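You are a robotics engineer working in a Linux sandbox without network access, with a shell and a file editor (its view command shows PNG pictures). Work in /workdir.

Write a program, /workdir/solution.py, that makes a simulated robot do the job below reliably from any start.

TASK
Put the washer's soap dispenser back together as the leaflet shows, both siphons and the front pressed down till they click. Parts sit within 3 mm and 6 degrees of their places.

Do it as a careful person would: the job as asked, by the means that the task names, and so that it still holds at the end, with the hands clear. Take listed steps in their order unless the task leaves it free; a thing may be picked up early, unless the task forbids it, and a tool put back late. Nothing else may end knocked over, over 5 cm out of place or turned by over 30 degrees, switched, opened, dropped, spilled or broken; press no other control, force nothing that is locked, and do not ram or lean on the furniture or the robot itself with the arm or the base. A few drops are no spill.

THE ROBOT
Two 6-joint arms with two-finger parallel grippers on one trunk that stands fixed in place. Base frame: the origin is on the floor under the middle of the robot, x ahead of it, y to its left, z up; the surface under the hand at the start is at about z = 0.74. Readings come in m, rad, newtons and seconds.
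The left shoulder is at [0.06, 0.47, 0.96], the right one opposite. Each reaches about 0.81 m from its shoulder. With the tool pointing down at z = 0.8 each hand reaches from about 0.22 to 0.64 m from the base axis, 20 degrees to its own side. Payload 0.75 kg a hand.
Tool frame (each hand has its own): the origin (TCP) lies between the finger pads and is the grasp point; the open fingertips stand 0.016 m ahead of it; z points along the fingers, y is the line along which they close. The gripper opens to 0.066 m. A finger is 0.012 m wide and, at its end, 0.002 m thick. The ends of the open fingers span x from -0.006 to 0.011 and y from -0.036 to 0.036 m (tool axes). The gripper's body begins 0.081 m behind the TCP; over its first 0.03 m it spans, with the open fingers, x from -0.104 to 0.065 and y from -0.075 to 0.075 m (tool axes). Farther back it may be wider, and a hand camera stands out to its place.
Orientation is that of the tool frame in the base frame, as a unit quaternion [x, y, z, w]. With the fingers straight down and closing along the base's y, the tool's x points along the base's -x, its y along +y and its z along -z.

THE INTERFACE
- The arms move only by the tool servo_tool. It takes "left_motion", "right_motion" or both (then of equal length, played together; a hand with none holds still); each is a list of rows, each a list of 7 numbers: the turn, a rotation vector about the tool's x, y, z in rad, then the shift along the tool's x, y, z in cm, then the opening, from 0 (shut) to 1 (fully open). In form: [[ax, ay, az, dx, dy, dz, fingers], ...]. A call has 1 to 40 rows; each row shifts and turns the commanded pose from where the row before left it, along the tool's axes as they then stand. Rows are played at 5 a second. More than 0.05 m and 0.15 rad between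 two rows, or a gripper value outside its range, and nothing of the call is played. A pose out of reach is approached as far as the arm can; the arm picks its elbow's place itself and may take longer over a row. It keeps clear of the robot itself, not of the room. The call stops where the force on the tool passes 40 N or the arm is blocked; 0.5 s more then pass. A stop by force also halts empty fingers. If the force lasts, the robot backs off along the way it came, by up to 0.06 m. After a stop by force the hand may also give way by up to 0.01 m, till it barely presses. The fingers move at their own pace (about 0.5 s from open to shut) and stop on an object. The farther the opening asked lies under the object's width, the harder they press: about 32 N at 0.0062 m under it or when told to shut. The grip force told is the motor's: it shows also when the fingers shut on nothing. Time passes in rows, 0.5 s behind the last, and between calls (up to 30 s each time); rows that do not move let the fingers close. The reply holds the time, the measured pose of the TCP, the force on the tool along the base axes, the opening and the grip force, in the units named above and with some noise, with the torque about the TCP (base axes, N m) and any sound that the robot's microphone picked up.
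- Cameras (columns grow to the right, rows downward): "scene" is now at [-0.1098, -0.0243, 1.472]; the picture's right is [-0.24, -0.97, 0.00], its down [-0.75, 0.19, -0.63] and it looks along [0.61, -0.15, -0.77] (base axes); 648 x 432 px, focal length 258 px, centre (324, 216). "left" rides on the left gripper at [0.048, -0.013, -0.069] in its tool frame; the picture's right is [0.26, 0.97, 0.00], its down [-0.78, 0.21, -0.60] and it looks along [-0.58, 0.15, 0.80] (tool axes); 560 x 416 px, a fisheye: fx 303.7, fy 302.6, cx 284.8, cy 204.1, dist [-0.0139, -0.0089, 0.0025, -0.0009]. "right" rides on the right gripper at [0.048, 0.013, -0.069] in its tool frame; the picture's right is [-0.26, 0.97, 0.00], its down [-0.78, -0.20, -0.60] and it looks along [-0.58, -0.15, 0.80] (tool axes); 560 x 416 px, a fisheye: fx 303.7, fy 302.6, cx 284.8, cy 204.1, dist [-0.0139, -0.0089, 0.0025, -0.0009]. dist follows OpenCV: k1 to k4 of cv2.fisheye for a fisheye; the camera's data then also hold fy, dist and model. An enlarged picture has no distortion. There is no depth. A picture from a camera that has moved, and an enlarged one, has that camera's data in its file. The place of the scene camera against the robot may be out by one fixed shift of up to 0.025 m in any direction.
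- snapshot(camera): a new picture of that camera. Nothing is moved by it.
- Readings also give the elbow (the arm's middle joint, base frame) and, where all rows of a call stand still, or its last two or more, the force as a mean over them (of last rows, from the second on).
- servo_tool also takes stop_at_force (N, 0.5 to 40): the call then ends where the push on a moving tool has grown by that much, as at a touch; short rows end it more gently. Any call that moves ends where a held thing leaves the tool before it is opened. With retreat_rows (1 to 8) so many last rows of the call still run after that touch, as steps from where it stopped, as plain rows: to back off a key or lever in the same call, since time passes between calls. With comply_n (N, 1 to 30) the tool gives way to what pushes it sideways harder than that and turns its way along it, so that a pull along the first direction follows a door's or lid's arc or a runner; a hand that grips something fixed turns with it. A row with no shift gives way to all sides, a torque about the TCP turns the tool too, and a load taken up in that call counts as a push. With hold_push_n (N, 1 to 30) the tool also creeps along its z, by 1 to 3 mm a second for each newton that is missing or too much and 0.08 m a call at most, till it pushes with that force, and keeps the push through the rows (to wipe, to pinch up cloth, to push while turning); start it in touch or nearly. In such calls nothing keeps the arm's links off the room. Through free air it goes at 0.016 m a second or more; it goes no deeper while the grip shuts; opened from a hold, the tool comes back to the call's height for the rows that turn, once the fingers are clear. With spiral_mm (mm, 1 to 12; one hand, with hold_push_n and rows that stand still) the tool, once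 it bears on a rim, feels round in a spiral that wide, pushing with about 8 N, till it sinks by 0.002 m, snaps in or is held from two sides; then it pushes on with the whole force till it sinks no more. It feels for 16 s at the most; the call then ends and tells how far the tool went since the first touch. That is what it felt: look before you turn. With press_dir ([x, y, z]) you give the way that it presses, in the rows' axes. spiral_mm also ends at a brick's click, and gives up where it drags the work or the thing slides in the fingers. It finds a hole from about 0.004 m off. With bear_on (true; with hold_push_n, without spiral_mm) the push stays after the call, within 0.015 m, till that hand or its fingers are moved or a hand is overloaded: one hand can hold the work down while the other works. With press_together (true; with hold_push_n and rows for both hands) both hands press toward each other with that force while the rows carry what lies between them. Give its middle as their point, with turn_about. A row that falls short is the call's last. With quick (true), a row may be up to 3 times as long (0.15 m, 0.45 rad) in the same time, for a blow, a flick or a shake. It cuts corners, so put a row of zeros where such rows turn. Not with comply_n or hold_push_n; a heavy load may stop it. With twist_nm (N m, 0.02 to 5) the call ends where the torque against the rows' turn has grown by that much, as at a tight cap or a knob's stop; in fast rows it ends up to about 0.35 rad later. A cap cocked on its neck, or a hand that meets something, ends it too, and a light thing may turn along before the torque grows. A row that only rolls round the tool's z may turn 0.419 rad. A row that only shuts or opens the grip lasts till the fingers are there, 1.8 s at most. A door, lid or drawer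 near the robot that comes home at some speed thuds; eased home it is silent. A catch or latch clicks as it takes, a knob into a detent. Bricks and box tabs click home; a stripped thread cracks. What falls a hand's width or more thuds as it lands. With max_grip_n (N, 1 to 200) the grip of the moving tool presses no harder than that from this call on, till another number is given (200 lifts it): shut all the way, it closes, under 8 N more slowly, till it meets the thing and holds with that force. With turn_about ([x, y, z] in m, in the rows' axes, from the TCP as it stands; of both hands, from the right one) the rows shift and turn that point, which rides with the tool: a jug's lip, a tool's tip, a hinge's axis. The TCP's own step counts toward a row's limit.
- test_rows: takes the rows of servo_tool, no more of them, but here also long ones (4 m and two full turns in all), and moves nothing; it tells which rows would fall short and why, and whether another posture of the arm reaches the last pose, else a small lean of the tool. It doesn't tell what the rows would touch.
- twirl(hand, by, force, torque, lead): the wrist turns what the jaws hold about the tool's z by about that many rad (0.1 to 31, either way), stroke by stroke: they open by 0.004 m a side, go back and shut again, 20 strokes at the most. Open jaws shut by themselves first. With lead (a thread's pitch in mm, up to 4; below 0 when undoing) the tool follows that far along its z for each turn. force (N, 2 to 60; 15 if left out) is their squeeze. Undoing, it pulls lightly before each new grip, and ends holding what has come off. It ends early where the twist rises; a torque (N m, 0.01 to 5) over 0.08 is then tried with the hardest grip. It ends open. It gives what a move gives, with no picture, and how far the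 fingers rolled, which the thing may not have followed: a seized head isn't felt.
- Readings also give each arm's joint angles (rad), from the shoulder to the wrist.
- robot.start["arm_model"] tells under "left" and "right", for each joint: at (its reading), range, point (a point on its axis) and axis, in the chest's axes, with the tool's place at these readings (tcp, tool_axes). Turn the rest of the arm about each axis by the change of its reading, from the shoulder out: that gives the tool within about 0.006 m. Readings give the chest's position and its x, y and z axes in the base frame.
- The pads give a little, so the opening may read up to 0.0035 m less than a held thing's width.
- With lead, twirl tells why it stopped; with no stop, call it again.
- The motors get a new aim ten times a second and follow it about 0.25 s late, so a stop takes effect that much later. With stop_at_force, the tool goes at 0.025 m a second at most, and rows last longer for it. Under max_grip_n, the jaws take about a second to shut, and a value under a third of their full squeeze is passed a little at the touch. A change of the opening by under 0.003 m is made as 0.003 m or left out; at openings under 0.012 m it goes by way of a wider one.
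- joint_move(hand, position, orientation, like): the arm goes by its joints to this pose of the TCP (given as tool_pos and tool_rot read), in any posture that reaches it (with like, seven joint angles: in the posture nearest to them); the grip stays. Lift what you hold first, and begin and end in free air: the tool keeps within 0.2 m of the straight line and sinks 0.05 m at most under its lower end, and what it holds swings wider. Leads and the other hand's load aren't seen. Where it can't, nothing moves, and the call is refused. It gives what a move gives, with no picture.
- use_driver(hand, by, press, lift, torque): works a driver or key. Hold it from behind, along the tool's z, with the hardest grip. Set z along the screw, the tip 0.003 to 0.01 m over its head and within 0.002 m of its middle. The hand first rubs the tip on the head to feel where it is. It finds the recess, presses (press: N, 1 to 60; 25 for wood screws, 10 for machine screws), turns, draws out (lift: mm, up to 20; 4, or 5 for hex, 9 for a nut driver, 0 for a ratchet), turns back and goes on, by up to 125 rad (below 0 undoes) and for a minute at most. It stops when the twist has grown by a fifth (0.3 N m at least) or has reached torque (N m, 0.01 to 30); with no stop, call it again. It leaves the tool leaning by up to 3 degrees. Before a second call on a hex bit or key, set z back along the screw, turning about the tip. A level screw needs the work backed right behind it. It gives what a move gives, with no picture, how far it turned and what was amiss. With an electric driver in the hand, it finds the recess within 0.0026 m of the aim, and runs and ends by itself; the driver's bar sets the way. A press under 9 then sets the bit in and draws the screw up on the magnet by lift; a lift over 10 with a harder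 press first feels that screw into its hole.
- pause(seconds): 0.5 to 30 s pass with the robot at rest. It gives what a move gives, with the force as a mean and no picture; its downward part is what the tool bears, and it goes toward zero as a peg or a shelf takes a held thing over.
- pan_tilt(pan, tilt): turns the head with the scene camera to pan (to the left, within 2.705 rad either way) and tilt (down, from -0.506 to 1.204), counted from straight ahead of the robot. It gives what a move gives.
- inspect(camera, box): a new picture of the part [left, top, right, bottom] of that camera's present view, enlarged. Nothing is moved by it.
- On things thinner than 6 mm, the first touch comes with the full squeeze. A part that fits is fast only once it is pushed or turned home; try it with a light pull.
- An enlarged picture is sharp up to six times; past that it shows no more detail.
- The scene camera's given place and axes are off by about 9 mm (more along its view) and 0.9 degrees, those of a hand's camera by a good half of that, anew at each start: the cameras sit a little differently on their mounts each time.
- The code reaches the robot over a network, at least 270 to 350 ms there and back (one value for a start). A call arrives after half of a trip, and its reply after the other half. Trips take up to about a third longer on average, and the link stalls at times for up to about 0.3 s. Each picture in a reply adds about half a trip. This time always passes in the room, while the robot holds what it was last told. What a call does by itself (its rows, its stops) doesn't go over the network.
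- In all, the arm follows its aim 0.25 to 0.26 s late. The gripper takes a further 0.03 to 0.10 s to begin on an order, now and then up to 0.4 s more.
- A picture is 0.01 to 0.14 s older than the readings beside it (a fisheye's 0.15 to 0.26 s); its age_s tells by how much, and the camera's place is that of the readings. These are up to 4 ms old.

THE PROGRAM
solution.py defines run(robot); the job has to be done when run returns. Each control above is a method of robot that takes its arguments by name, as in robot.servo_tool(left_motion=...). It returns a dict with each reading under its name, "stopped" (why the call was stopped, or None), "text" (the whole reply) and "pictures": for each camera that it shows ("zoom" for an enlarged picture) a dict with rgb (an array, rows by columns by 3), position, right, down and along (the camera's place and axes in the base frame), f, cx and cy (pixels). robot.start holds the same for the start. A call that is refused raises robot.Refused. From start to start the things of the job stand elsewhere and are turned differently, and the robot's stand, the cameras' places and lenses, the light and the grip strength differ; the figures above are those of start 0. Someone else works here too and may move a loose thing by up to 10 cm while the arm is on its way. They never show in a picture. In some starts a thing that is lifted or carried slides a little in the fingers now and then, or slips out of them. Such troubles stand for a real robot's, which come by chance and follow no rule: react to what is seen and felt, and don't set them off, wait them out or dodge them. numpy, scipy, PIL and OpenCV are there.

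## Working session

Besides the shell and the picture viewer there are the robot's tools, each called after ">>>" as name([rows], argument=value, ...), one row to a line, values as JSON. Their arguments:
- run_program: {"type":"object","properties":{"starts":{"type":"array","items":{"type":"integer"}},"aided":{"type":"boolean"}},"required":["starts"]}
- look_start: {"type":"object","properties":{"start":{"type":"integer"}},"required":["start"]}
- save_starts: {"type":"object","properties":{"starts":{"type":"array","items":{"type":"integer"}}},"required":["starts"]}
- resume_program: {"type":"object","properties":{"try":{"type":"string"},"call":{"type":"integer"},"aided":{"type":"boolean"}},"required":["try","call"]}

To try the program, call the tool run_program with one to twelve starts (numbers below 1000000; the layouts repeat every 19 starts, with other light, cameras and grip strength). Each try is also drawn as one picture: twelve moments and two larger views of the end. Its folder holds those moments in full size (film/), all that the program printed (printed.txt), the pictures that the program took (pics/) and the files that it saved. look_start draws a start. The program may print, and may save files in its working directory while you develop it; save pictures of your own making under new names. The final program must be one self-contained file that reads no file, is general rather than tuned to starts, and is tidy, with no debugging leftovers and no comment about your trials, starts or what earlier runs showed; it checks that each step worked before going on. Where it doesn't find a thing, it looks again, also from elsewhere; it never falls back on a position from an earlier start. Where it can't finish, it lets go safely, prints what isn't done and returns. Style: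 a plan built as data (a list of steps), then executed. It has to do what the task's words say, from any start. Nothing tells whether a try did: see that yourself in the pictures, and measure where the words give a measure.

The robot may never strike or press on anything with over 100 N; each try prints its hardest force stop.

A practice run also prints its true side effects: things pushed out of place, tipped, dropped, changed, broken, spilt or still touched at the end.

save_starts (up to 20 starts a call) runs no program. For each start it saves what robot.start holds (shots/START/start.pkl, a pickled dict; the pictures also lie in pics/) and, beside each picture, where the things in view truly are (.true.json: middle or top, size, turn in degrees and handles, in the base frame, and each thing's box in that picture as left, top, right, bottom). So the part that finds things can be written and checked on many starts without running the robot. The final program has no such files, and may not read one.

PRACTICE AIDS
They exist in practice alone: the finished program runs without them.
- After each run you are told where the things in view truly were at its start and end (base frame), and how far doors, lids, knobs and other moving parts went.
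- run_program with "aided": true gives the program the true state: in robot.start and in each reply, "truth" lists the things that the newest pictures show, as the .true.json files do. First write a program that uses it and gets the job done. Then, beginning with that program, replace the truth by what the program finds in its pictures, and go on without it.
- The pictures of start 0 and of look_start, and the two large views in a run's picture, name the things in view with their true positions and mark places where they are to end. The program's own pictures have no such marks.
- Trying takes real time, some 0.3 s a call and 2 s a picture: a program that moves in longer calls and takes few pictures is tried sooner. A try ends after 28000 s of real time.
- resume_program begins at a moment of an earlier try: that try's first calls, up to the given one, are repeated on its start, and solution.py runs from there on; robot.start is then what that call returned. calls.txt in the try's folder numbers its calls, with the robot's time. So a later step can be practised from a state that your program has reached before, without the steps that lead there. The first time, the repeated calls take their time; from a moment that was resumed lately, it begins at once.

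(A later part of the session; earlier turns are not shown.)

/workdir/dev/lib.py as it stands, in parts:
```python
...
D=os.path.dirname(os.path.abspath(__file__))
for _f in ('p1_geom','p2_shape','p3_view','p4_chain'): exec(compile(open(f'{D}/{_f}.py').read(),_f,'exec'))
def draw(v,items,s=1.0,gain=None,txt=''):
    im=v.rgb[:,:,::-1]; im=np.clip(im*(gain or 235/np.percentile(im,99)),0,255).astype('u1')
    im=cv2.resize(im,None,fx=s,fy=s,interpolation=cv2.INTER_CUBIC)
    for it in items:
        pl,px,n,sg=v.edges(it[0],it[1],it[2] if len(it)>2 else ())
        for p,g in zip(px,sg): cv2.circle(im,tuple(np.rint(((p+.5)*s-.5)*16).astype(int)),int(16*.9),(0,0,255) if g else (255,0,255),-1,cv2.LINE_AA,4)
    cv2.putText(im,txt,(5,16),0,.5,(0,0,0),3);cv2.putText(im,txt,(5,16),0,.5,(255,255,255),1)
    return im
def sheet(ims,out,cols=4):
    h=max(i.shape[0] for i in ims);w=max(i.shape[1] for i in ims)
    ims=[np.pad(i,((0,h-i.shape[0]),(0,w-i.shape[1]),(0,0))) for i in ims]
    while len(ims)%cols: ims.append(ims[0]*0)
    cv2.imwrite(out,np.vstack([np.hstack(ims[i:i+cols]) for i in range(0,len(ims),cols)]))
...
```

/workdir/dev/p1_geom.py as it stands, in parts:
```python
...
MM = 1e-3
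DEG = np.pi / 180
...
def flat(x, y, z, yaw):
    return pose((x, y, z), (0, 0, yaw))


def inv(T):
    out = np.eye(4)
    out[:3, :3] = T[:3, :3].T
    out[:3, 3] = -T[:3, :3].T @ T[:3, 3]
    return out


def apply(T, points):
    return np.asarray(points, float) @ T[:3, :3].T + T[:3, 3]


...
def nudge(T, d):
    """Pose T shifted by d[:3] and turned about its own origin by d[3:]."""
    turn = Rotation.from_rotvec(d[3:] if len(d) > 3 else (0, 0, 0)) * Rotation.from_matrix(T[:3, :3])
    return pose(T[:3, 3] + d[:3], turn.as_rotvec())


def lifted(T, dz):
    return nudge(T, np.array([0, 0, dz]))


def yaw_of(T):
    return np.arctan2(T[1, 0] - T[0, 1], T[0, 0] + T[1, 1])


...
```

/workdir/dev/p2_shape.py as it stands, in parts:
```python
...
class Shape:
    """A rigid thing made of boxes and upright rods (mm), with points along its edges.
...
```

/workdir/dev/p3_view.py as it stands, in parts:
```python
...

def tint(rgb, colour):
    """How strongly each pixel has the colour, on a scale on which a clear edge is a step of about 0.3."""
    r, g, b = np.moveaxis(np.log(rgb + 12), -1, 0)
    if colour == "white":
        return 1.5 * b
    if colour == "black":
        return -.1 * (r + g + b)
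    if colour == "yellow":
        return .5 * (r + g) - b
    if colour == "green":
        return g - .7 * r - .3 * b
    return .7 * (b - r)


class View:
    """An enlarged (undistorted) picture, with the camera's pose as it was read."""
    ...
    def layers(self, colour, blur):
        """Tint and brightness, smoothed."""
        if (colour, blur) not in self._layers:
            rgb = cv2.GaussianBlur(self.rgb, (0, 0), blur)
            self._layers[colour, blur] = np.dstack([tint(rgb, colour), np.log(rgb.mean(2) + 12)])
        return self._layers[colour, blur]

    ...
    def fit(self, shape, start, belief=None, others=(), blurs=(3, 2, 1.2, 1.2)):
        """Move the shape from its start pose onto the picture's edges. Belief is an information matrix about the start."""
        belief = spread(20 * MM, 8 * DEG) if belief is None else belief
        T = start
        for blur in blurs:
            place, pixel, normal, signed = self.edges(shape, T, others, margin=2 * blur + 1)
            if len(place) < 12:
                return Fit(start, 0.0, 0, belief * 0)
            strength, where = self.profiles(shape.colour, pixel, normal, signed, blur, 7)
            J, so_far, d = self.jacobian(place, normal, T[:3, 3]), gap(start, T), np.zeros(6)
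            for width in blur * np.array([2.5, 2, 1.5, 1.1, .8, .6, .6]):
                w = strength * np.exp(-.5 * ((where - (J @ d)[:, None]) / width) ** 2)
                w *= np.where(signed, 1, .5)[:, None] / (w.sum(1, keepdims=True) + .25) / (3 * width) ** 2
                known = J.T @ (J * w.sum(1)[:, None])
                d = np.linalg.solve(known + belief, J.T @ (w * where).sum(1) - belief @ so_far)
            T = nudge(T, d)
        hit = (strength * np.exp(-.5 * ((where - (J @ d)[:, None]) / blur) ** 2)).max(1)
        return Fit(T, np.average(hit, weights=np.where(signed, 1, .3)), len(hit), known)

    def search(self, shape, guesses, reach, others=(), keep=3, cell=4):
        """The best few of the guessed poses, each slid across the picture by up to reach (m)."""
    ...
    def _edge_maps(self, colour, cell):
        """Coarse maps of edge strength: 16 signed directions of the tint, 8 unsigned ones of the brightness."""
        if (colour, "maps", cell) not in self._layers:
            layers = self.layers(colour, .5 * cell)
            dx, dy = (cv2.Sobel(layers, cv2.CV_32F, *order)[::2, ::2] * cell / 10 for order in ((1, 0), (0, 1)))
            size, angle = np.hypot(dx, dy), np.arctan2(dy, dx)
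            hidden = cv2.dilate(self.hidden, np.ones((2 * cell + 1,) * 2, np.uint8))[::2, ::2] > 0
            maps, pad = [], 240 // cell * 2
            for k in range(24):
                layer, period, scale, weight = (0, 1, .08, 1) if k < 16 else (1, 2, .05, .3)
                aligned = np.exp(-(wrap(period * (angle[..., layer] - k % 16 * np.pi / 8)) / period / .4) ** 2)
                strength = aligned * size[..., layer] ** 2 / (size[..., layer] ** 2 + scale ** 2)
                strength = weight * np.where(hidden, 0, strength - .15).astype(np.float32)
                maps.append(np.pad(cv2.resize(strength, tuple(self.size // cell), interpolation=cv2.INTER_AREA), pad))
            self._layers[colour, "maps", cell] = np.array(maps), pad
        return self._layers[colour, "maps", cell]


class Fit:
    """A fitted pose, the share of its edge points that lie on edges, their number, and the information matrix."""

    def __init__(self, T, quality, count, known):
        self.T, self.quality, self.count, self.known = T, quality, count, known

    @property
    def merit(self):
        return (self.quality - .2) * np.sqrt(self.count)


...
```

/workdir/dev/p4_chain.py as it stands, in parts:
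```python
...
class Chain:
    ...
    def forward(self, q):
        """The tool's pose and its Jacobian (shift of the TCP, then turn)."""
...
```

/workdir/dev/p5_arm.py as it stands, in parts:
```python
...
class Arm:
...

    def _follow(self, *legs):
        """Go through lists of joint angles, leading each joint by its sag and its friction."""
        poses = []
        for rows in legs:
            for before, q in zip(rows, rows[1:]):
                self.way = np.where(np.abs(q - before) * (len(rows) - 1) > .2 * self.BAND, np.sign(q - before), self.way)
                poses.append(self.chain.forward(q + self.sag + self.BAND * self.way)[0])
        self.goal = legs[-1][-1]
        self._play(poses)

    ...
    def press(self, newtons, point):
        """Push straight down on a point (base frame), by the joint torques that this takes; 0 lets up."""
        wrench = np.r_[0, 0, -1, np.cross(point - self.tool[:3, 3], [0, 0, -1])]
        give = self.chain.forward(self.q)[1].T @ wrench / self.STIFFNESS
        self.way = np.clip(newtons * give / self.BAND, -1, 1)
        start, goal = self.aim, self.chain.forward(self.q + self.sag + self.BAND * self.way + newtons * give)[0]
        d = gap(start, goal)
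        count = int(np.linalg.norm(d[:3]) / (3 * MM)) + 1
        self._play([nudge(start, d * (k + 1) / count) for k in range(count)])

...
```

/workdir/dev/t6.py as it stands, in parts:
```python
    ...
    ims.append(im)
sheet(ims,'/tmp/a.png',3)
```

```bash
cd /workdir; python3 - <<'E'
s=open('dev/p3_view.py').read()
s=s.replace("maps, pad = [], 240 // cell * 2","maps, pad = [], 64")
s=s.replace("""        return Fit(T, np.average(hit, weights=np.where(signed, 1, .3)), len(hit), known)
""","""        if shape.colour in LEAST_TINT:
            inside = cv2.remap(self.layers(shape.colour, blur)[..., 0], (pixel + 2.5 * normal)[None].astype(np.float32),
                               None, cv2.INTER_LINEAR, borderMode=cv2.BORDER_REPLICATE)[0]
            hit = hit * (inside > LEAST_TINT[shape.colour])
        return Fit(T, np.average(hit, weights=np.where(signed, 1, .3)), len(hit))

    def find(self, shape, guess, reach, swing, rise=6 * MM, tip=2 * DEG, others=(), tries=4):
        \"\"\"The best fit within reach (m) and swing (rad, about the vertical) of a guessed pose, whose height and
        tilt are known to about rise and tip. All poses are in the base frame.\"\"\"
        back, eye, middle = inv(self.camera), self.camera[:3, 3], apply(guess, shape.middle)
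        others = [(other, back @ T) for other, T in others]
        depth = max(apply(back, middle)[2], .05)
        radius = min(np.linalg.norm(shape.bounds[1] - shape.middle) * self.f / depth, 300)
        cell = 2 * int(np.clip(radius / 40 + .5, 1, 4))
        yaws = np.linspace(-swing, swing, 2 * int(swing * radius / (3.5 * cell) + .5) + 1) if swing * radius > 1.75 * cell else [0]
        count = int(reach / min(.08 * depth + .01, 28 * cell * depth / self.f)) + 1
        spots = reach * (2 * np.arange(count) + 1 - count) / count
        guesses = [back @ nudge(guess, np.array([x, y, 0, 0, 0, yaw])) for x in spots for y in spots for yaw in yaws]
        starts = []
        for T in self.search(shape, guesses, 1.15 * reach / count, others, 12 * tries, cell):
            T = self.camera @ T
            ray = apply(T, shape.middle) - eye
            T = nudge(T, ray * np.clip((middle[2] - eye[2]) / ray[2] - 1, -.2, .2))
            apart = [np.linalg.norm(apply(T, shape.bounds) - apply(S, shape.bounds), axis=1).max() for S in starts]
            if len(starts) < tries and min(apart, default=1) * self.f / depth > 1.5 * cell:
                starts.append(T)
        axes = np.kron(np.eye(2), self.camera[:3, :3])
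        belief = axes.T @ np.diag(np.array([20 * MM, 20 * MM, rise, tip, tip, 8 * DEG]) ** -2.) @ axes
        blurs = {2: (2, 1.2, 1.2), 4: (3, 2, 1.2, 1.2)}.get(cell, (4, 3, 2, 1.2, 1.2))
        best = max((self.fit(shape, back @ T, belief, others, blurs) for T in [guess] + starts), key=lambda fit: fit.merit)
        return Fit(self.camera @ best.T, best.quality, best.count)
""")
s=s.replace("return Fit(start, 0.0, 0, belief * 0)","return Fit(start, 0.0, 0)")
s=s.replace('''    """A fitted pose, the share of its edge points that lie on edges, their number, and the information matrix."""

    def __init__(self, T, quality, count, known):
        self.T, self.quality, self.count, self.known = T, quality, count, known''','''    """A fitted pose, the share of its edge points that lie on edges, and their number."""

    def __init__(self, T, quality, count):
        self.T, self.quality, self.count = T, quality, count''')
s=s.replace('''def tint(rgb, colour):''','''LEAST_TINT = {"yellow": .65, "green": .2, "blue": .2}


def tint(rgb, colour):''')
open('dev/p3_view.py','w').write(s)

s=open('dev/p5_arm.py').read()
s=s.replace("""                self.way = np.where(np.abs(q - before) * (len(rows) - 1) > .2 * self.BAND, np.sign(q - before), self.way)
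                poses.append(self.chain.forward(q + self.sag + self.BAND * self.way)[0])
""","""                self.way = np.where(np.abs(q - before) * (len(rows) - 1) > .2 * self.BAND, np.sign(q - before), self.way)
                poses.append(self._led(q))
""")
s=s.replace('''    def _follow(self, *legs):
        """Go through lists of joint angles, leading each joint by its sag and its friction."""
''','''    def _led(self, q):
        """The command that leads each joint by its sag and its friction; the shoulder's grows with the reach."""
        reach = np.hypot(*(self.chain.forward(q)[0][:3, 3] - self.chain.shoulder)[:2])
        return self.chain.forward(q + self.sag + self.way * self.BAND * [1, reach / .38, 1, 1, 1, 1])[0]

    def _follow(self, *legs):
        """Go through lists of joint angles."""
''')
s=s.replace("start, goal = self.aim, self.chain.forward(self.q + self.sag + self.BAND * self.way + newtons * give)[0]","start, goal = self.aim, self._led(self.q + newtons * give)")
open('dev/p5_arm.py','w').write(s)
E
cat > dev/p6_things.py <<'E'


# ---------------------------------------------------------------- the dispenser (sizes in mm, z = 0 at each thing's foot)

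def walls(a, b, thick, z0, z1, radius):
    """Four walls round a rectangle with half sides a and b."""
    return [(-a, a, b - thick, b, z0, z1, radius), (-a, a, -b, thick - b, z0, z1, radius),
            (-a, thick - a, thick - b, b - thick, z0, z1, radius), (a - thick, a, thick - b, b - thick, z0, z1, radius)]


def siphon(colour, half_length):
    return Shape(colour, [(-half_length, half_length, -24, 24, 34.7, 37, .4), (-13.8, 13.8, -3, 3, 37, 56, .9)],
                 [(0, 0, 7, 0, 34.7)], step=1.5)


SHAPES = {
    "tray": Shape("white", [(-125, 125, -60, 60, 0, 4.2, .4), *walls(125, 60, 3, 4.2, 50, .4), (-122, 122, 2, 5, 4.2, 50, .4),
                            (-31.5, -28.5, 5, 57, 4.2, 50, .4), (38.5, 41.5, 5, 57, 4.2, 50, .4),
                            (-125, 111, 60, 64, 40.5, 43.7, .4), (-125, 111, -64, -60, 40.5, 43.7, .4),
                            *[(x, x + 3, y, y + 3.6, 4.2, 46, .2) for x in (-24.9, -18.1) for y in (-57, -1.6)]],
                  [(5, 31, 3.65, 4.2, 36.3), (78, 31, 3.65, 4.2, 36.3)], step=3),
    "board": Shape("grey", [(-180, 180, -90, 90, 0, 6, .5)], step=4),
    "insert": Shape("yellow", [(-41.3, 41.3, -22.3, 22.3, 0, 4, 1.5), *walls(41.3, 22.3, .5, 4, 37, .1), *walls(43.5, 24.5, 2.7, 37, 41, .8),
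                               (-3, 3, -21.8, 21.8, 37, 41, .8), (-3, 3, -12.8, 12.8, 41, 64, .9)], corner=6.5),
    "bleach siphon": siphon("green", 24),
    "softener siphon": siphon("blue", 31),
    "divider": Shape("blue", [(-1.6, 1.6, -29, 29, 0, 44.4, .5), (-3, 3, -13.8, 13.8, 44.4, 64, .9)], step=1.5),
    "front": Shape("white", [(-5, 13, -80, 80, 0, 79.5, 3), *[(-13, -5, y - 13, y + 13, 53, 57, .5) for y in (-43, 43)],
                             *[(-13, -10, y - 13, y + 13, 30, 53, .5) for y in (-43, 43)]], step=2.5),
}
E
sed -i "s/'p4_chain')/'p4_chain','p5_arm','p6_things')/" dev/lib.py
cat > dev/t9.py <<'E'
from lib import *
import json,time,sys
N={'tray':'soap dispenser','board':'draining board','insert':'prewash insert','bleach siphon':'bleach siphon','softener siphon':'softener siphon','divider':'soap divider','front':'dispenser front'}
ims=[]
for s in (0,2,6,7,10,14):
    tr={t['name']:t for t in json.load(open(f'../shots/{s}/pics/000_scene.true.json'))['things']}
    V=[View(p) for p in pickle.load(open(f'../runs/008_start{s}/survey.pkl','rb'))]
    W={};o='';
    for n in N:
        t=time.time(); S=SHAPES[n]
        if n=='tray':
            v=V[0]; F=v.find(S,flat(.42,.14,.74,0),.13,np.pi,rise=.03,tip=1*DEG,tries=6); dz=.74-F.T[2,3]
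            for v2 in V: v2.camera=lifted(v2.camera,dz)
            F.T=lifted(F.T,dz)
        elif n=='board': v=V[1]; F=v.find(S,flat(.4,-.27,.74,-np.pi/2),.12,.4,tip=1*DEG)
        else:
            v=V[1]; F=v.find(S,flat(.4,-.13 if n=='insert' else -.3,.746,0),.2,np.pi if n=='front' else np.pi/2,rise=.004,tip=(4 if n=='insert' else 1)*DEG,tries=6)
        W[n]=F.T; c=apply(F.T,S.middle); e=(c-tr[N[n]]['centre'])*1e3; per=2*np.pi if n in('tray','front') else np.pi
        dy=((yaw_of(F.T)-tr[N[n]]['yaw']*DEG+per/2)%per-per/2)/DEG
        print(s,'%-16s q%.2f n%4d'%(n,F.quality,F.count),e.round(0),'%.1f'%dy,'%.1fs'%(time.time()-t))
    ims+=[draw(V[0],[(SHAPES['tray'],inv(V[0].camera)@W['tray'])]),draw(V[1],[(SHAPES[n],inv(V[1].camera)@W[n]) for n in N if n!='tray'])]
sheet(ims[2:8],'/tmp/a.png',2)
E
cd dev; python3 t9.py
```

```text
0 tray             q0.80 n1187 [11. 11. -0.] 0.4 0.8s
0 board            q0.49 n 405 [ 19.   9. -22.] -0.1 0.2s
0 insert           q0.53 n 422 [14. 10. -6.] -0.1 0.7s
0 bleach siphon    q0.71 n 270 [ 9. 12.  1.] 0.1 0.5s
0 softener siphon  q0.84 n 303 [ 8. 12.  0.] 0.3 0.4s
0 divider          q0.58 n 241 [10. 12. -2.] -2.0 0.3s
0 front            q0.68 n 397 [ 6. 16.  1.] -0.4 0.4s
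2 tray             q0.88 n1441 [-2.  2. -0.] 0.1 0.8s
2 board            q0.47 n 278 [-6.  2. -5.] 0.1 0.1s
2 insert           q0.58 n 342 [-2.  1. -2.] 0.3 0.7s
2 bleach siphon    q0.80 n 253 [-3.  2. -1.] 0.2 0.4s
2 softener siphon  q0.85 n 306 [-3.  1. -1.] 0.4 0.4s
2 divider          q0.65 n 235 [-1.  1. -1.] -1.0 0.3s
2 front            q0.70 n 392 [-6.  4.  3.] 0.3 0.4s
6 tray             q0.82 n1508 [ 5.  1. -0.] -1.0 0.8s
6 board            q0.49 n 405 [  4.  -1. -18.] -0.8 0.1s
6 insert           q0.47 n 442 [ 2.  2. -3.] 0.6 0.7s
6 bleach siphon    q0.77 n 278 [-5.  4.  1.] -1.4 0.4s
6 softener siphon  q0.82 n 308 [-3.  2. -1.] -1.1 0.4s
6 divider          q0.56 n 245 [-3.  2. -2.] -2.5 0.3s
6 front            q0.66 n 282 [-6. -4. -1.] 178.8 0.4s
7 tray             q0.77 n1503 [-15.  -5.  -0.] -0.5 0.8s
7 board            q0.47 n 359 [-11.  -7. -13.] -0.1 0.2s
7 insert           q0.55 n 444 [-12.  -7.  -4.] -1.5 0.7s
7 bleach siphon    q0.75 n 276 [-15.  -6.   1.] -0.0 0.4s
7 softener siphon  q0.82 n 307 [-14.  -6.  -1.] 0.4 0.4s
7 divider          q0.54 n 243 [-11.  -7.  -1.] -1.9 0.3s
7 front            q0.75 n 282 [-16. -13.   2.] -179.9 0.4s
10 tray             q0.82 n1500 [-13.  -9.  -0.] 0.9 0.8s
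10 board            q0.46 n 405 [  9. -37. -20.] 1.9 0.1s
10 insert           q0.48 n 446 [-3. -8. -2.] 4.7 0.7s
10 bleach siphon    q0.74 n 276 [ -2. -12.   2.] 1.7 0.3s
10 softener siphon  q0.82 n 307 [ -1. -11.   1.] 1.1 0.4s
10 divider          q0.62 n 244 [  5. -14.  -2.] -0.5 0.3s
10 front            q0.71 n 282 [  3. -21.   2.] -178.5 0.4s
14 tray             q0.80 n1436 [ 25. -12.  -0.] -0.8 0.7s
14 board            q0.45 n 361 [ 24. -13. -11.] -0.6 0.1s
14 insert           q0.42 n 423 [ 25. -13.  -4.] 0.3 0.8s
14 bleach siphon    q0.68 n 276 [ 19. -11.   3.] 0.6 0.4s
14 softener siphon  q0.81 n 304 [ 21. -13.   1.] -0.5 0.4s
14 divider          q0.59 n 244 [ 23. -14.  -1.] -2.5 0.3s
14 front            q0.67 n 400 [ 17. -12.   3.] -0.6 0.4s
```

```bash
cd /workdir; ls; ls dev; wc -l dev/*.py; cat dev/p1_geom.py dev/p2_shape.py
```

```text
dev
mont.py
pics
runs
shots
solution.py
start0
bundle.py
lib.py
p1_geom.py
p2_shape.py
p3_view.py
p4_chain.py
p5_arm.py
p6_things.py
t1.py
t2.py
t3.py
t3m.py
t4.py
t5.py
t6.py
t7.py
t8.py
t9.py
   27 dev/bundle.py
   23 dev/lib.py
   67 dev/p1_geom.py
  123 dev/p2_shape.py
  203 dev/p3_view.py
   37 dev/p4_chain.py
  201 dev/p5_arm.py
   30 dev/p6_things.py
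   32 dev/t1.py
   12 dev/t2.py
   52 dev/t3.py
   18 dev/t3m.py
   12 dev/t4.py
   22 dev/t5.py
   33 dev/t6.py
   12 dev/t7.py
   10 dev/t8.py
   22 dev/t9.py
  936 total
import itertools

import cv2
import numpy as np
from scipy.spatial.transform import Rotation

MM = 1e-3
DEG = np.pi / 180


# ---------------------------------------------------------------- poses (4 x 4)

def pose(xyz=(0, 0, 0), turn=(0, 0, 0)):
    out = np.eye(4)
    out[:3, :3] = Rotation.from_rotvec(turn).as_matrix()
    out[:3, 3] = xyz
    return out


def flat(x, y, z, yaw):
    return pose((x, y, z), (0, 0, yaw))


def inv(T):
    out = np.eye(4)
    out[:3, :3] = T[:3, :3].T
    out[:3, 3] = -T[:3, :3].T @ T[:3, 3]
    return out


def apply(T, points):
    return np.asarray(points, float) @ T[:3, :3].T + T[:3, 3]


def rotvec(R):
    return Rotation.from_matrix(R[:3, :3]).as_rotvec()


def gap(A, B):
    """Shift and turn that take pose A to pose B, along the axes they are given in."""
    return np.r_[B[:3, 3] - A[:3, 3], rotvec(B[:3, :3] @ A[:3, :3].T)]


def nudge(T, d):
    """Pose T shifted by d[:3] and turned about its own origin by d[3:]."""
    turn = Rotation.from_rotvec(d[3:] if len(d) > 3 else (0, 0, 0)) * Rotation.from_matrix(T[:3, :3])
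    return pose(T[:3, 3] + d[:3], turn.as_rotvec())


def lifted(T, dz):
    return nudge(T, np.array([0, 0, dz]))


def yaw_of(T):
    return np.arctan2(T[1, 0] - T[0, 1], T[0, 0] + T[1, 1])


def tilt_of(T):
    return np.arccos(np.clip(T[2, 2], -1, 1))


def wrap(angle):
    return (angle + np.pi) % (2 * np.pi) - np.pi


def unit(v):
    return v / (np.linalg.norm(v, axis=-1, keepdims=True) + 1e-12)


# ---------------------------------------------------------------- shapes

class Shape:
    """A rigid thing made of boxes and upright rods (mm), with points along its edges.

    A box is (x0, x1, y0, y1, z0, z1, edge radius), a rod (x, y, radius, z0, z1).
    """

    def __init__(self, colour, boxes, rods=(), step=2.0, corner=0.0):
        self.colour = colour
        boxes = np.array(boxes, float) * MM
        self.rods = np.array(rods, float).reshape(-1, 5) * MM
        cores = [(x - .7 * r, x + .7 * r, y - .7 * r, y + .7 * r, z0, z1) for x, y, r, z0, z1 in self.rods]
        solids = np.vstack([boxes[:, :6], np.reshape(cores, (-1, 6))])
        self.low, self.high = solids[:, 0::2], solids[:, 1::2]
        self.bounds = np.array([self.low.min(0), self.high.max(0)])
        self.middle = self.bounds.mean(0)
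        self.corners = np.array([c for box in zip(self.low, self.high) for c in itertools.product(*zip(*box))])
        rows = []
        for box in boxes:
            rows += self._box_edges(box, step * MM, corner * MM)
        for x, y, r, z0, z1 in self.rods:
            for z in np.arange(z0 + 3 * MM, z1 - 3 * MM, step * MM):
                for side in (1, -1):
                    rows.append([x, y, z, 0, 0, 1, side, 0, 0, 0, 0, 0, r, 2])
        rows = np.array(rows)
        self.point, self.tangent, self.face_a, self.face_b = (rows[:, i:i + 3] for i in (0, 3, 6, 9))
        self.radius, self.kind = rows[:, 12], rows[:, 13]

    def _box_edges(self, box, step, corner):
        """Rows of point, tangent, two face normals, radius and kind (0 ridge, 1 groove)."""
        low, high, radius, eye, rows = box[0:6:2], box[1:6:2], box[6], np.eye(3), []
        for k, sa, sb in itertools.product(range(3), (-1, 1), (-1, 1)):
            i, j = (k + 1) % 3, (k + 2) % 3
            span = high[k] - low[k] - 2 * radius
            if span < 4 * MM:
                continue
            count = max(2, int(span / step))
            points = np.tile(np.where(sa * eye[i] + sb * eye[j] > 0, high, low), (count, 1))
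            points[:, k] = low[k] + radius + span * (np.arange(count) + .5) / count
            a, b = sa * eye[i], sb * eye[j]
            both, only_a, only_b = (self.holds(points + 0.2 * MM * d) for d in (a + b, a - b, b - a))
            in_corner = (np.abs(points[:, :2] - self.middle[:2]) > self.bounds[1, :2] - self.middle[:2] - corner).all(1)
            for p, ab, oa, ob in zip(*(v[~in_corner] for v in (points, both, only_a, only_b))):
                if not (ab or oa or ob):
                    rows.append([*(p - radius * (a + b)), *eye[k], *a, *b, radius, 0])
                elif ab and oa != ob:
                    rows.append([*p, *eye[k], *(-a if oa else a), *(b if oa else -b), 0, 1])
        return rows

    def holds(self, points, margin=0.0):
        p = points[:, None]
        return ((p > self.low - margin) & (p < self.high + margin)).all(2).any(1)

    def blocks(self, points, eye, margin=0.0):
        """Whether the thing lies between each point and the eye."""
        ray = (eye - points)[:, None]
        ray = np.where(np.abs(ray) < 1e-9, 1e-9, ray)
        t0, t1 = (self.low - margin - points[:, None]) / ray, (self.high + margin - points[:, None]) / ray
        enter, leave = np.minimum(t0, t1).max(2), np.maximum(t0, t1).min(2)
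        return ((enter < leave) & (leave > 0) & (enter < 1)).any(1)

    def edges(self, eye, every=1):
        """Edge points seen from the eye: place, tangent, a direction to one side, and which side is the thing's."""
        p, t, a, b, r, kind = (v[::every] for v in (self.point, self.tangent, self.face_a, self.face_b, self.radius, self.kind))
        sight = eye - p
        sight = unit(sight - t * (sight * t).sum(1, keepdims=True))
        across = np.cross(t, sight)
        facing_a, facing_b = (sight * a).sum(1), (sight * b).sum(1)
        outline = (kind == 2) | (kind == 0) & ((facing_a > 0) != (facing_b > 0))
        crease = (kind < 2) & (facing_a > .08) & (facing_b > .08)
        side = np.where(kind == 2, a[:, 0], np.sign((across * (a + b)).sum(1)))
        out = np.where(outline[:, None], across * side[:, None], unit(a + b))
        place = p + r[:, None] * out
        probe = np.where((kind == 0)[:, None], p + (r[:, None] + .1 * MM) * (a + b), place + .2 * MM * out)
        keep = np.flatnonzero(outline | crease)
        keep = keep[~self.blocks(probe[keep], eye)]
        inward = np.where(outline[:, None], -out, np.where((a[:, 2] > b[:, 2])[:, None], -b, -a))
        if self.colour == "white":
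            top = np.maximum(a[:, 2] * (facing_a > .1), b[:, 2] * (facing_b > .1)) > .5
            signed = (top & (kind == 0))[keep]
        else:
            behind = probe[keep] + 3 * (probe[keep] - eye)
            signed = outline[keep] & ~self.blocks(behind, probe[keep] + .3 * MM * out[keep])
        return place[keep], t[keep], inward[keep], signed


class Fingers:
    """The two wedge-shaped fingers at an opening, in the tool's frame."""

    colour = "black"
    middle = np.zeros(3)
    TIP = np.array([-1.3, 8.3, -.2, 1.8]) * MM       # x from, x to, y from, y to at the very end
    ROOT = np.array([-14.4, 15.4, 3.5, 18]) * MM     # the same, 36 mm farther back

    def __init__(self, width):
        self.width = width

    def ring(self, side, z, grow=0.0):
        """The four corners of a finger's cross-section."""
        x0, x1, y0, y1 = self.TIP + (self.ROOT - self.TIP) * (16 * MM - z) / (36 * MM) + grow * np.array([-1, 1, -1, 1])
        return np.array([[x, side * (self.width / 2 + y), z] for x, y in ((x0, y0), (x1, y0), (x1, y1), (x0, y1))])

    def hulls(self, grow):
        return [np.vstack([self.ring(side, 16 * MM + grow, grow), self.ring(side, -20 * MM, grow),
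                           self.ring(side, -50 * MM, grow + 2 * MM)]) for side in (1, -1)]

    def edges(self, eye, every=1):
        rows = []
        for side in (1, -1):
            tip, root = self.ring(side, 16 * MM), self.ring(side, -12 * MM)
            corners = np.vstack([tip, root])
            for a, b in [(tip[k], end[j]) for k in range(4) for end, j in ((root, k), (tip, k - 1))]:
                normal = unit(np.cross(b - a, eye - a))
                heights = (corners - a) @ normal
                if heights.min() > -1e-6 or heights.max() < 1e-6:
                    count = int(np.linalg.norm(b - a) / (.6 * MM))
                    for s in (np.arange(1, count - 1) + .5) / count:
                        rows.append([*(a + s * (b - a)), *unit(b - a), *(normal * np.sign(heights.mean()))])
        rows = np.array(rows)[::every]
        return rows[:, :3], rows[:, 3:6], rows[:, 6:], np.ones(len(rows), bool)
```

```bash
cd /workdir; cat dev/p3_view.py dev/p4_chain.py
```

```text
# ---------------------------------------------------------------- pictures

LEAST_TINT = {"yellow": .65, "green": .2, "blue": .2}


def tint(rgb, colour):
    """How strongly each pixel has the colour, on a scale on which a clear edge is a step of about 0.3."""
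    r, g, b = np.moveaxis(np.log(rgb + 12), -1, 0)
    if colour == "white":
        return 1.5 * b
    if colour == "black":
        return -.1 * (r + g + b)
    if colour == "yellow":
        return .5 * (r + g) - b
    if colour == "green":
        return g - .7 * r - .3 * b
    return .7 * (b - r)


class View:
    """An enlarged (undistorted) picture, with the camera's pose as it was read."""

    def __init__(self, picture):
        self.rgb = np.asarray(picture["rgb"], np.float32)
        self.f, self.centre = picture["f"], np.array([picture["cx"], picture["cy"]]) - .5
        self.size = np.array(self.rgb.shape[1::-1])
        self.camera = camera_pose(picture)
        self.hidden = (self.rgb.max(2) == 0).astype(np.uint8)
        self._layers = {}

    def project(self, points):
        return self.f * points[..., :2] / np.maximum(points[..., 2:], 1e-3) + self.centre

    def ray(self, pixel):
        return np.append((np.asarray(pixel) - self.centre) / self.f, 1)

    def layers(self, colour, blur):
        """Tint and brightness, smoothed."""
        if (colour, blur) not in self._layers:
            rgb = cv2.GaussianBlur(self.rgb, (0, 0), blur)
            self._layers[colour, blur] = np.dstack([tint(rgb, colour), np.log(rgb.mean(2) + 12)])
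        return self._layers[colour, blur]

    def free(self, pixels, margin):
        """Whether each pixel is in the picture and not behind the fingers."""
        if "room" not in self._layers:
            room = np.pad(1 - self.hidden[1:-1, 1:-1], 1)
            self._layers["room"] = cv2.distanceTransform(room, cv2.DIST_L2, 3)
        u, v = np.clip(np.rint(pixels), 0, self.size - 1).astype(int).T
        return self._layers["room"][v, u] > margin

    def edges(self, shape, T, others=(), every=1, margin=3):
        """The shape's edge points in view at pose T (camera frame): place, pixel, normal and whether it has a sign."""
        place, tangent, inward, signed = shape.edges(inv(T)[:3, 3], every)
        place, tangent, inward = apply(T, place), tangent @ T[:3, :3].T, inward @ T[:3, :3].T
        pixel = self.project(place)
        along = self.project(place + MM * tangent) - pixel
        normal = unit(along) @ [[0, 1], [-1, 0]]
        normal *= np.where(((self.project(place + MM * inward) - pixel) * normal).sum(1) < 0, -1, 1)[:, None]
        keep = (place[:, 2] > .02) & (np.linalg.norm(along, axis=1) * place[:, 2] > .25 * MM * self.f)
        if margin is not None:
            keep &= self.free(pixel, margin)
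        for other, at in others:
            back = inv(at)
            keep[keep] = ~other.blocks(apply(back, place[keep]), back[:3, 3], .5 * MM)
        return place[keep], pixel[keep], normal[keep], signed[keep]

    def profiles(self, colour, pixel, normal, signed, blur, reach):
        """Edge strength (0 to 1) and its peaks' offsets, along each normal."""
        offsets = np.arange(-reach - 2, reach + 3) * blur * .8
        tangent = normal @ [[0, -1], [1, 0]]
        total = 0
        for slide in (-2.5 * blur, 0, 2.5 * blur):
            at = (pixel + slide * tangent)[:, None] + offsets[:, None] * normal[:, None]
            total = total + cv2.remap(self.layers(colour, blur), at.astype(np.float32), None, cv2.INTER_LINEAR,
                                      borderMode=cv2.BORDER_REPLICATE) / 3
        slope = total[:, 2:] - total[:, :-2]
        rise = np.where(signed[:, None], slope[..., 0], np.abs(slope[..., 1]))
        left, mid, right = rise[:, :-2], rise[:, 1:-1], rise[:, 2:]
        peak = (mid > left) & (mid >= right) & (mid > 0)
        where = offsets[2:-2] + .4 * blur * np.where(peak, (left - right) / np.minimum(left - 2 * mid + right, -1e-9), 0)
        return peak * mid ** 2 / (mid ** 2 + np.where(signed, .08, .05)[:, None] ** 2), where

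    def jacobian(self, place, normal, origin):
        """How far each edge point moves along its normal, for a shift and a turn about the origin."""
        slope = np.c_[normal, -(normal * place[:, :2]).sum(1) / place[:, 2]] * self.f / place[:, 2:]
        return np.c_[slope, np.cross(place - origin, slope)]

    def fit(self, shape, start, belief=None, others=(), blurs=(3, 2, 1.2, 1.2)):
        """Move the shape from its start pose onto the picture's edges. Belief is an information matrix about the start."""
        belief = spread(20 * MM, 8 * DEG) if belief is None else belief
        T = start
        for blur in blurs:
            place, pixel, normal, signed = self.edges(shape, T, others, margin=2 * blur + 1)
            if len(place) < 12:
                return Fit(start, 0.0, 0)
            strength, where = self.profiles(shape.colour, pixel, normal, signed, blur, 7)
            J, so_far, d = self.jacobian(place, normal, T[:3, 3]), gap(start, T), np.zeros(6)
            for width in blur * np.array([2.5, 2, 1.5, 1.1, .8, .6, .6]):
                w = strength * np.exp(-.5 * ((where - (J @ d)[:, None]) / width) ** 2)
                w *= np.where(signed, 1, .5)[:, None] / (w.sum(1, keepdims=True) + .25) / (3 * width) ** 2
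                known = J.T @ (J * w.sum(1)[:, None])
                d = np.linalg.solve(known + belief, J.T @ (w * where).sum(1) - belief @ so_far)
            T = nudge(T, d)
        hit = (strength * np.exp(-.5 * ((where - (J @ d)[:, None]) / blur) ** 2)).max(1)
        if shape.colour in LEAST_TINT:
            inside = cv2.remap(self.layers(shape.colour, blur)[..., 0], (pixel + 2.5 * normal)[None].astype(np.float32),
                               None, cv2.INTER_LINEAR, borderMode=cv2.BORDER_REPLICATE)[0]
            hit = hit * (inside > LEAST_TINT[shape.colour])
        return Fit(T, np.average(hit, weights=np.where(signed, 1, .3)), len(hit))

    def find(self, shape, guess, reach, swing, rise=6 * MM, tip=2 * DEG, others=(), tries=4):
        """The best fit within reach (m) and swing (rad, about the vertical) of a guessed pose, whose height and
        tilt are known to about rise and tip. All poses are in the base frame."""
        back, eye, middle = inv(self.camera), self.camera[:3, 3], apply(guess, shape.middle)
        others = [(other, back @ T) for other, T in others]
        depth = max(apply(back, middle)[2], .05)
        radius = min(np.linalg.norm(shape.bounds[1] - shape.middle) * self.f / depth, 300)
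        cell = 2 * int(np.clip(radius / 40 + .5, 1, 4))
        yaws = np.linspace(-swing, swing, 2 * int(swing * radius / (3.5 * cell) + .5) + 1) if swing * radius > 1.75 * cell else [0]
        count = int(reach / min(.08 * depth + .01, 28 * cell * depth / self.f)) + 1
        spots = reach * (2 * np.arange(count) + 1 - count) / count
        guesses = [back @ nudge(guess, np.array([x, y, 0, 0, 0, yaw])) for x in spots for y in spots for yaw in yaws]
        starts = []
        for T in self.search(shape, guesses, 1.15 * reach / count, others, 12 * tries, cell):
            T = self.camera @ T
            ray = apply(T, shape.middle) - eye
            T = nudge(T, ray * np.clip((middle[2] - eye[2]) / ray[2] - 1, -.2, .2))
            apart = [np.linalg.norm(apply(T, shape.bounds) - apply(S, shape.bounds), axis=1).max() for S in starts]
            if len(starts) < tries and min(apart, default=1) * self.f / depth > 1.5 * cell:
                starts.append(T)
        axes = np.kron(np.eye(2), self.camera[:3, :3])
        belief = axes.T @ np.diag(np.array([20 * MM, 20 * MM, rise, tip, tip, 8 * DEG]) ** -2.) @ axes
        blurs = {2: (2, 1.2, 1.2), 4: (3, 2, 1.2, 1.2)}.get(cell, (4, 3, 2, 1.2, 1.2))
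        best = max((self.fit(shape, back @ T, belief, others, blurs) for T in [guess] + starts), key=lambda fit: fit.merit)
        return Fit(self.camera @ best.T, best.quality, best.count)

    def search(self, shape, guesses, reach, others=(), keep=3, cell=4):
        """The best few of the guessed poses, each slid across the picture by up to reach (m)."""
        maps, pad = self._edge_maps(shape.colour, cell)
        found = []
        for T in guesses:
            place, pixel, normal, signed = self.edges(shape, T, others, every=3, margin=None)
            middle = apply(T, shape.middle)
            n = int(min(pad // 2, reach * self.f / middle[2] / cell + 1))
            spot = np.rint((pixel + .5) / cell - .5).astype(int) + pad
            inside = ((spot >= n) & (spot < np.array(maps.shape[:0:-1]) - n)).all(1)
            if inside.sum() < 8:
                continue
            turn = np.rint(np.arctan2(normal[:, 1], normal[:, 0]) / (np.pi / 8)).astype(int)
            score = np.zeros((2 * n + 1, 2 * n + 1), np.float32)
            for (u, v), layer in zip(spot[inside], np.where(signed, turn % 16, 16 + turn % 8)[inside]):
                score += maps[layer, v - n:v + n + 1, u - n:u + n + 1]
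            score /= np.sqrt(inside.sum())
            for _ in range(2):
                v, u = np.unravel_index(score.argmax(), score.shape)
                shift = np.array([u - n, v - n, 0]) * cell * middle[2] / self.f
                found.append((score[v, u], nudge(T, shift)))
                score[max(v - 2, 0):v + 3, max(u - 2, 0):u + 3] = -np.inf
        found.sort(key=lambda item: -item[0])
        return [T for _, T in found[:keep]]

    def _edge_maps(self, colour, cell):
        """Coarse maps of edge strength: 16 signed directions of the tint, 8 unsigned ones of the brightness."""
        if (colour, "maps", cell) not in self._layers:
            layers = self.layers(colour, .5 * cell)
            dx, dy = (cv2.Sobel(layers, cv2.CV_32F, *order)[::2, ::2] * cell / 10 for order in ((1, 0), (0, 1)))
            size, angle = np.hypot(dx, dy), np.arctan2(dy, dx)
            hidden = cv2.dilate(self.hidden, np.ones((2 * cell + 1,) * 2, np.uint8))[::2, ::2] > 0
            maps, pad = [], 64
            for k in range(24):
                layer, period, scale, weight = (0, 1, .08, 1) if k < 16 else (1, 2, .05, .3)
                aligned = np.exp(-(wrap(period * (angle[..., layer] - k % 16 * np.pi / 8)) / period / .4) ** 2)
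                strength = aligned * size[..., layer] ** 2 / (size[..., layer] ** 2 + scale ** 2)
                strength = weight * np.where(hidden, 0, strength - .15).astype(np.float32)
                maps.append(np.pad(cv2.resize(strength, tuple(self.size // cell), interpolation=cv2.INTER_AREA), pad))
            self._layers[colour, "maps", cell] = np.array(maps), pad
        return self._layers[colour, "maps", cell]


class Fit:
    """A fitted pose, the share of its edge points that lie on edges, and their number."""

    def __init__(self, T, quality, count):
        self.T, self.quality, self.count = T, quality, count

    @property
    def merit(self):
        return (self.quality - .2) * np.sqrt(self.count)


def spread(shift, turn):
    """The information matrix of a pose known to about that shift and turn."""
    return np.diag(np.r_[np.ones(3) / shift, np.ones(3) / turn] ** 2)


def camera_pose(picture):
    T = np.eye(4)
    T[:3, :3] = Rotation.from_matrix(np.column_stack([picture[k] for k in ("right", "down", "along")])).as_matrix()
    T[:3, 3] = picture["position"]
    return T


# ---------------------------------------------------------------- arm kinematics

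class Chain:
    """Forward and inverse kinematics of one arm, over the six joints that move."""

    def __init__(self, model, chest):
        self.used = [i for i, (low, high) in enumerate(model["range"]) if high > low]
        self.zero, self.limits, points, axes = (np.array(model[k])[self.used] for k in ("at", "range", "point", "axis"))
        self.points, self.axes = apply(chest, points), unit(axes @ chest[:3, :3].T)
        self.tool = chest @ pose(model["tcp"], Rotation.from_matrix(np.transpose(model["tool_axes"])).as_rotvec())
        self.shoulder = self.points[1]

    def forward(self, q):
        """The tool's pose and its Jacobian (shift of the TCP, then turn)."""
        turns = Rotation.from_rotvec(self.axes * (q - self.zero)[:, None]).as_matrix()
        R, shift, points, axes = np.eye(3), np.zeros(3), [], []
        for turn, point, axis in zip(turns, self.points, self.axes):
            points.append(R @ point + shift)
            axes.append(R @ axis)
            R = R @ turn
            shift = points[-1] - R @ point
        T = np.eye(4)
        T[:3, :3], T[:3, 3] = R @ self.tool[:3, :3], R @ self.tool[:3, 3] + shift
        return T, np.vstack([np.cross(axes, T[:3, 3] - points).T, np.transpose(axes)])

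    def inverse(self, T, q):
        """The joint angles near q that reach T, or None."""
        for _ in range(40):
            now, J = self.forward(q)
            miss = gap(now, T)
            if np.abs(miss).max() < 1e-5:
                return q
            step = J.T @ np.linalg.solve(J @ J.T + 1e-6 * np.eye(6), miss)
            q = q + step * min(1, .3 / np.abs(step).max())
        return None
```

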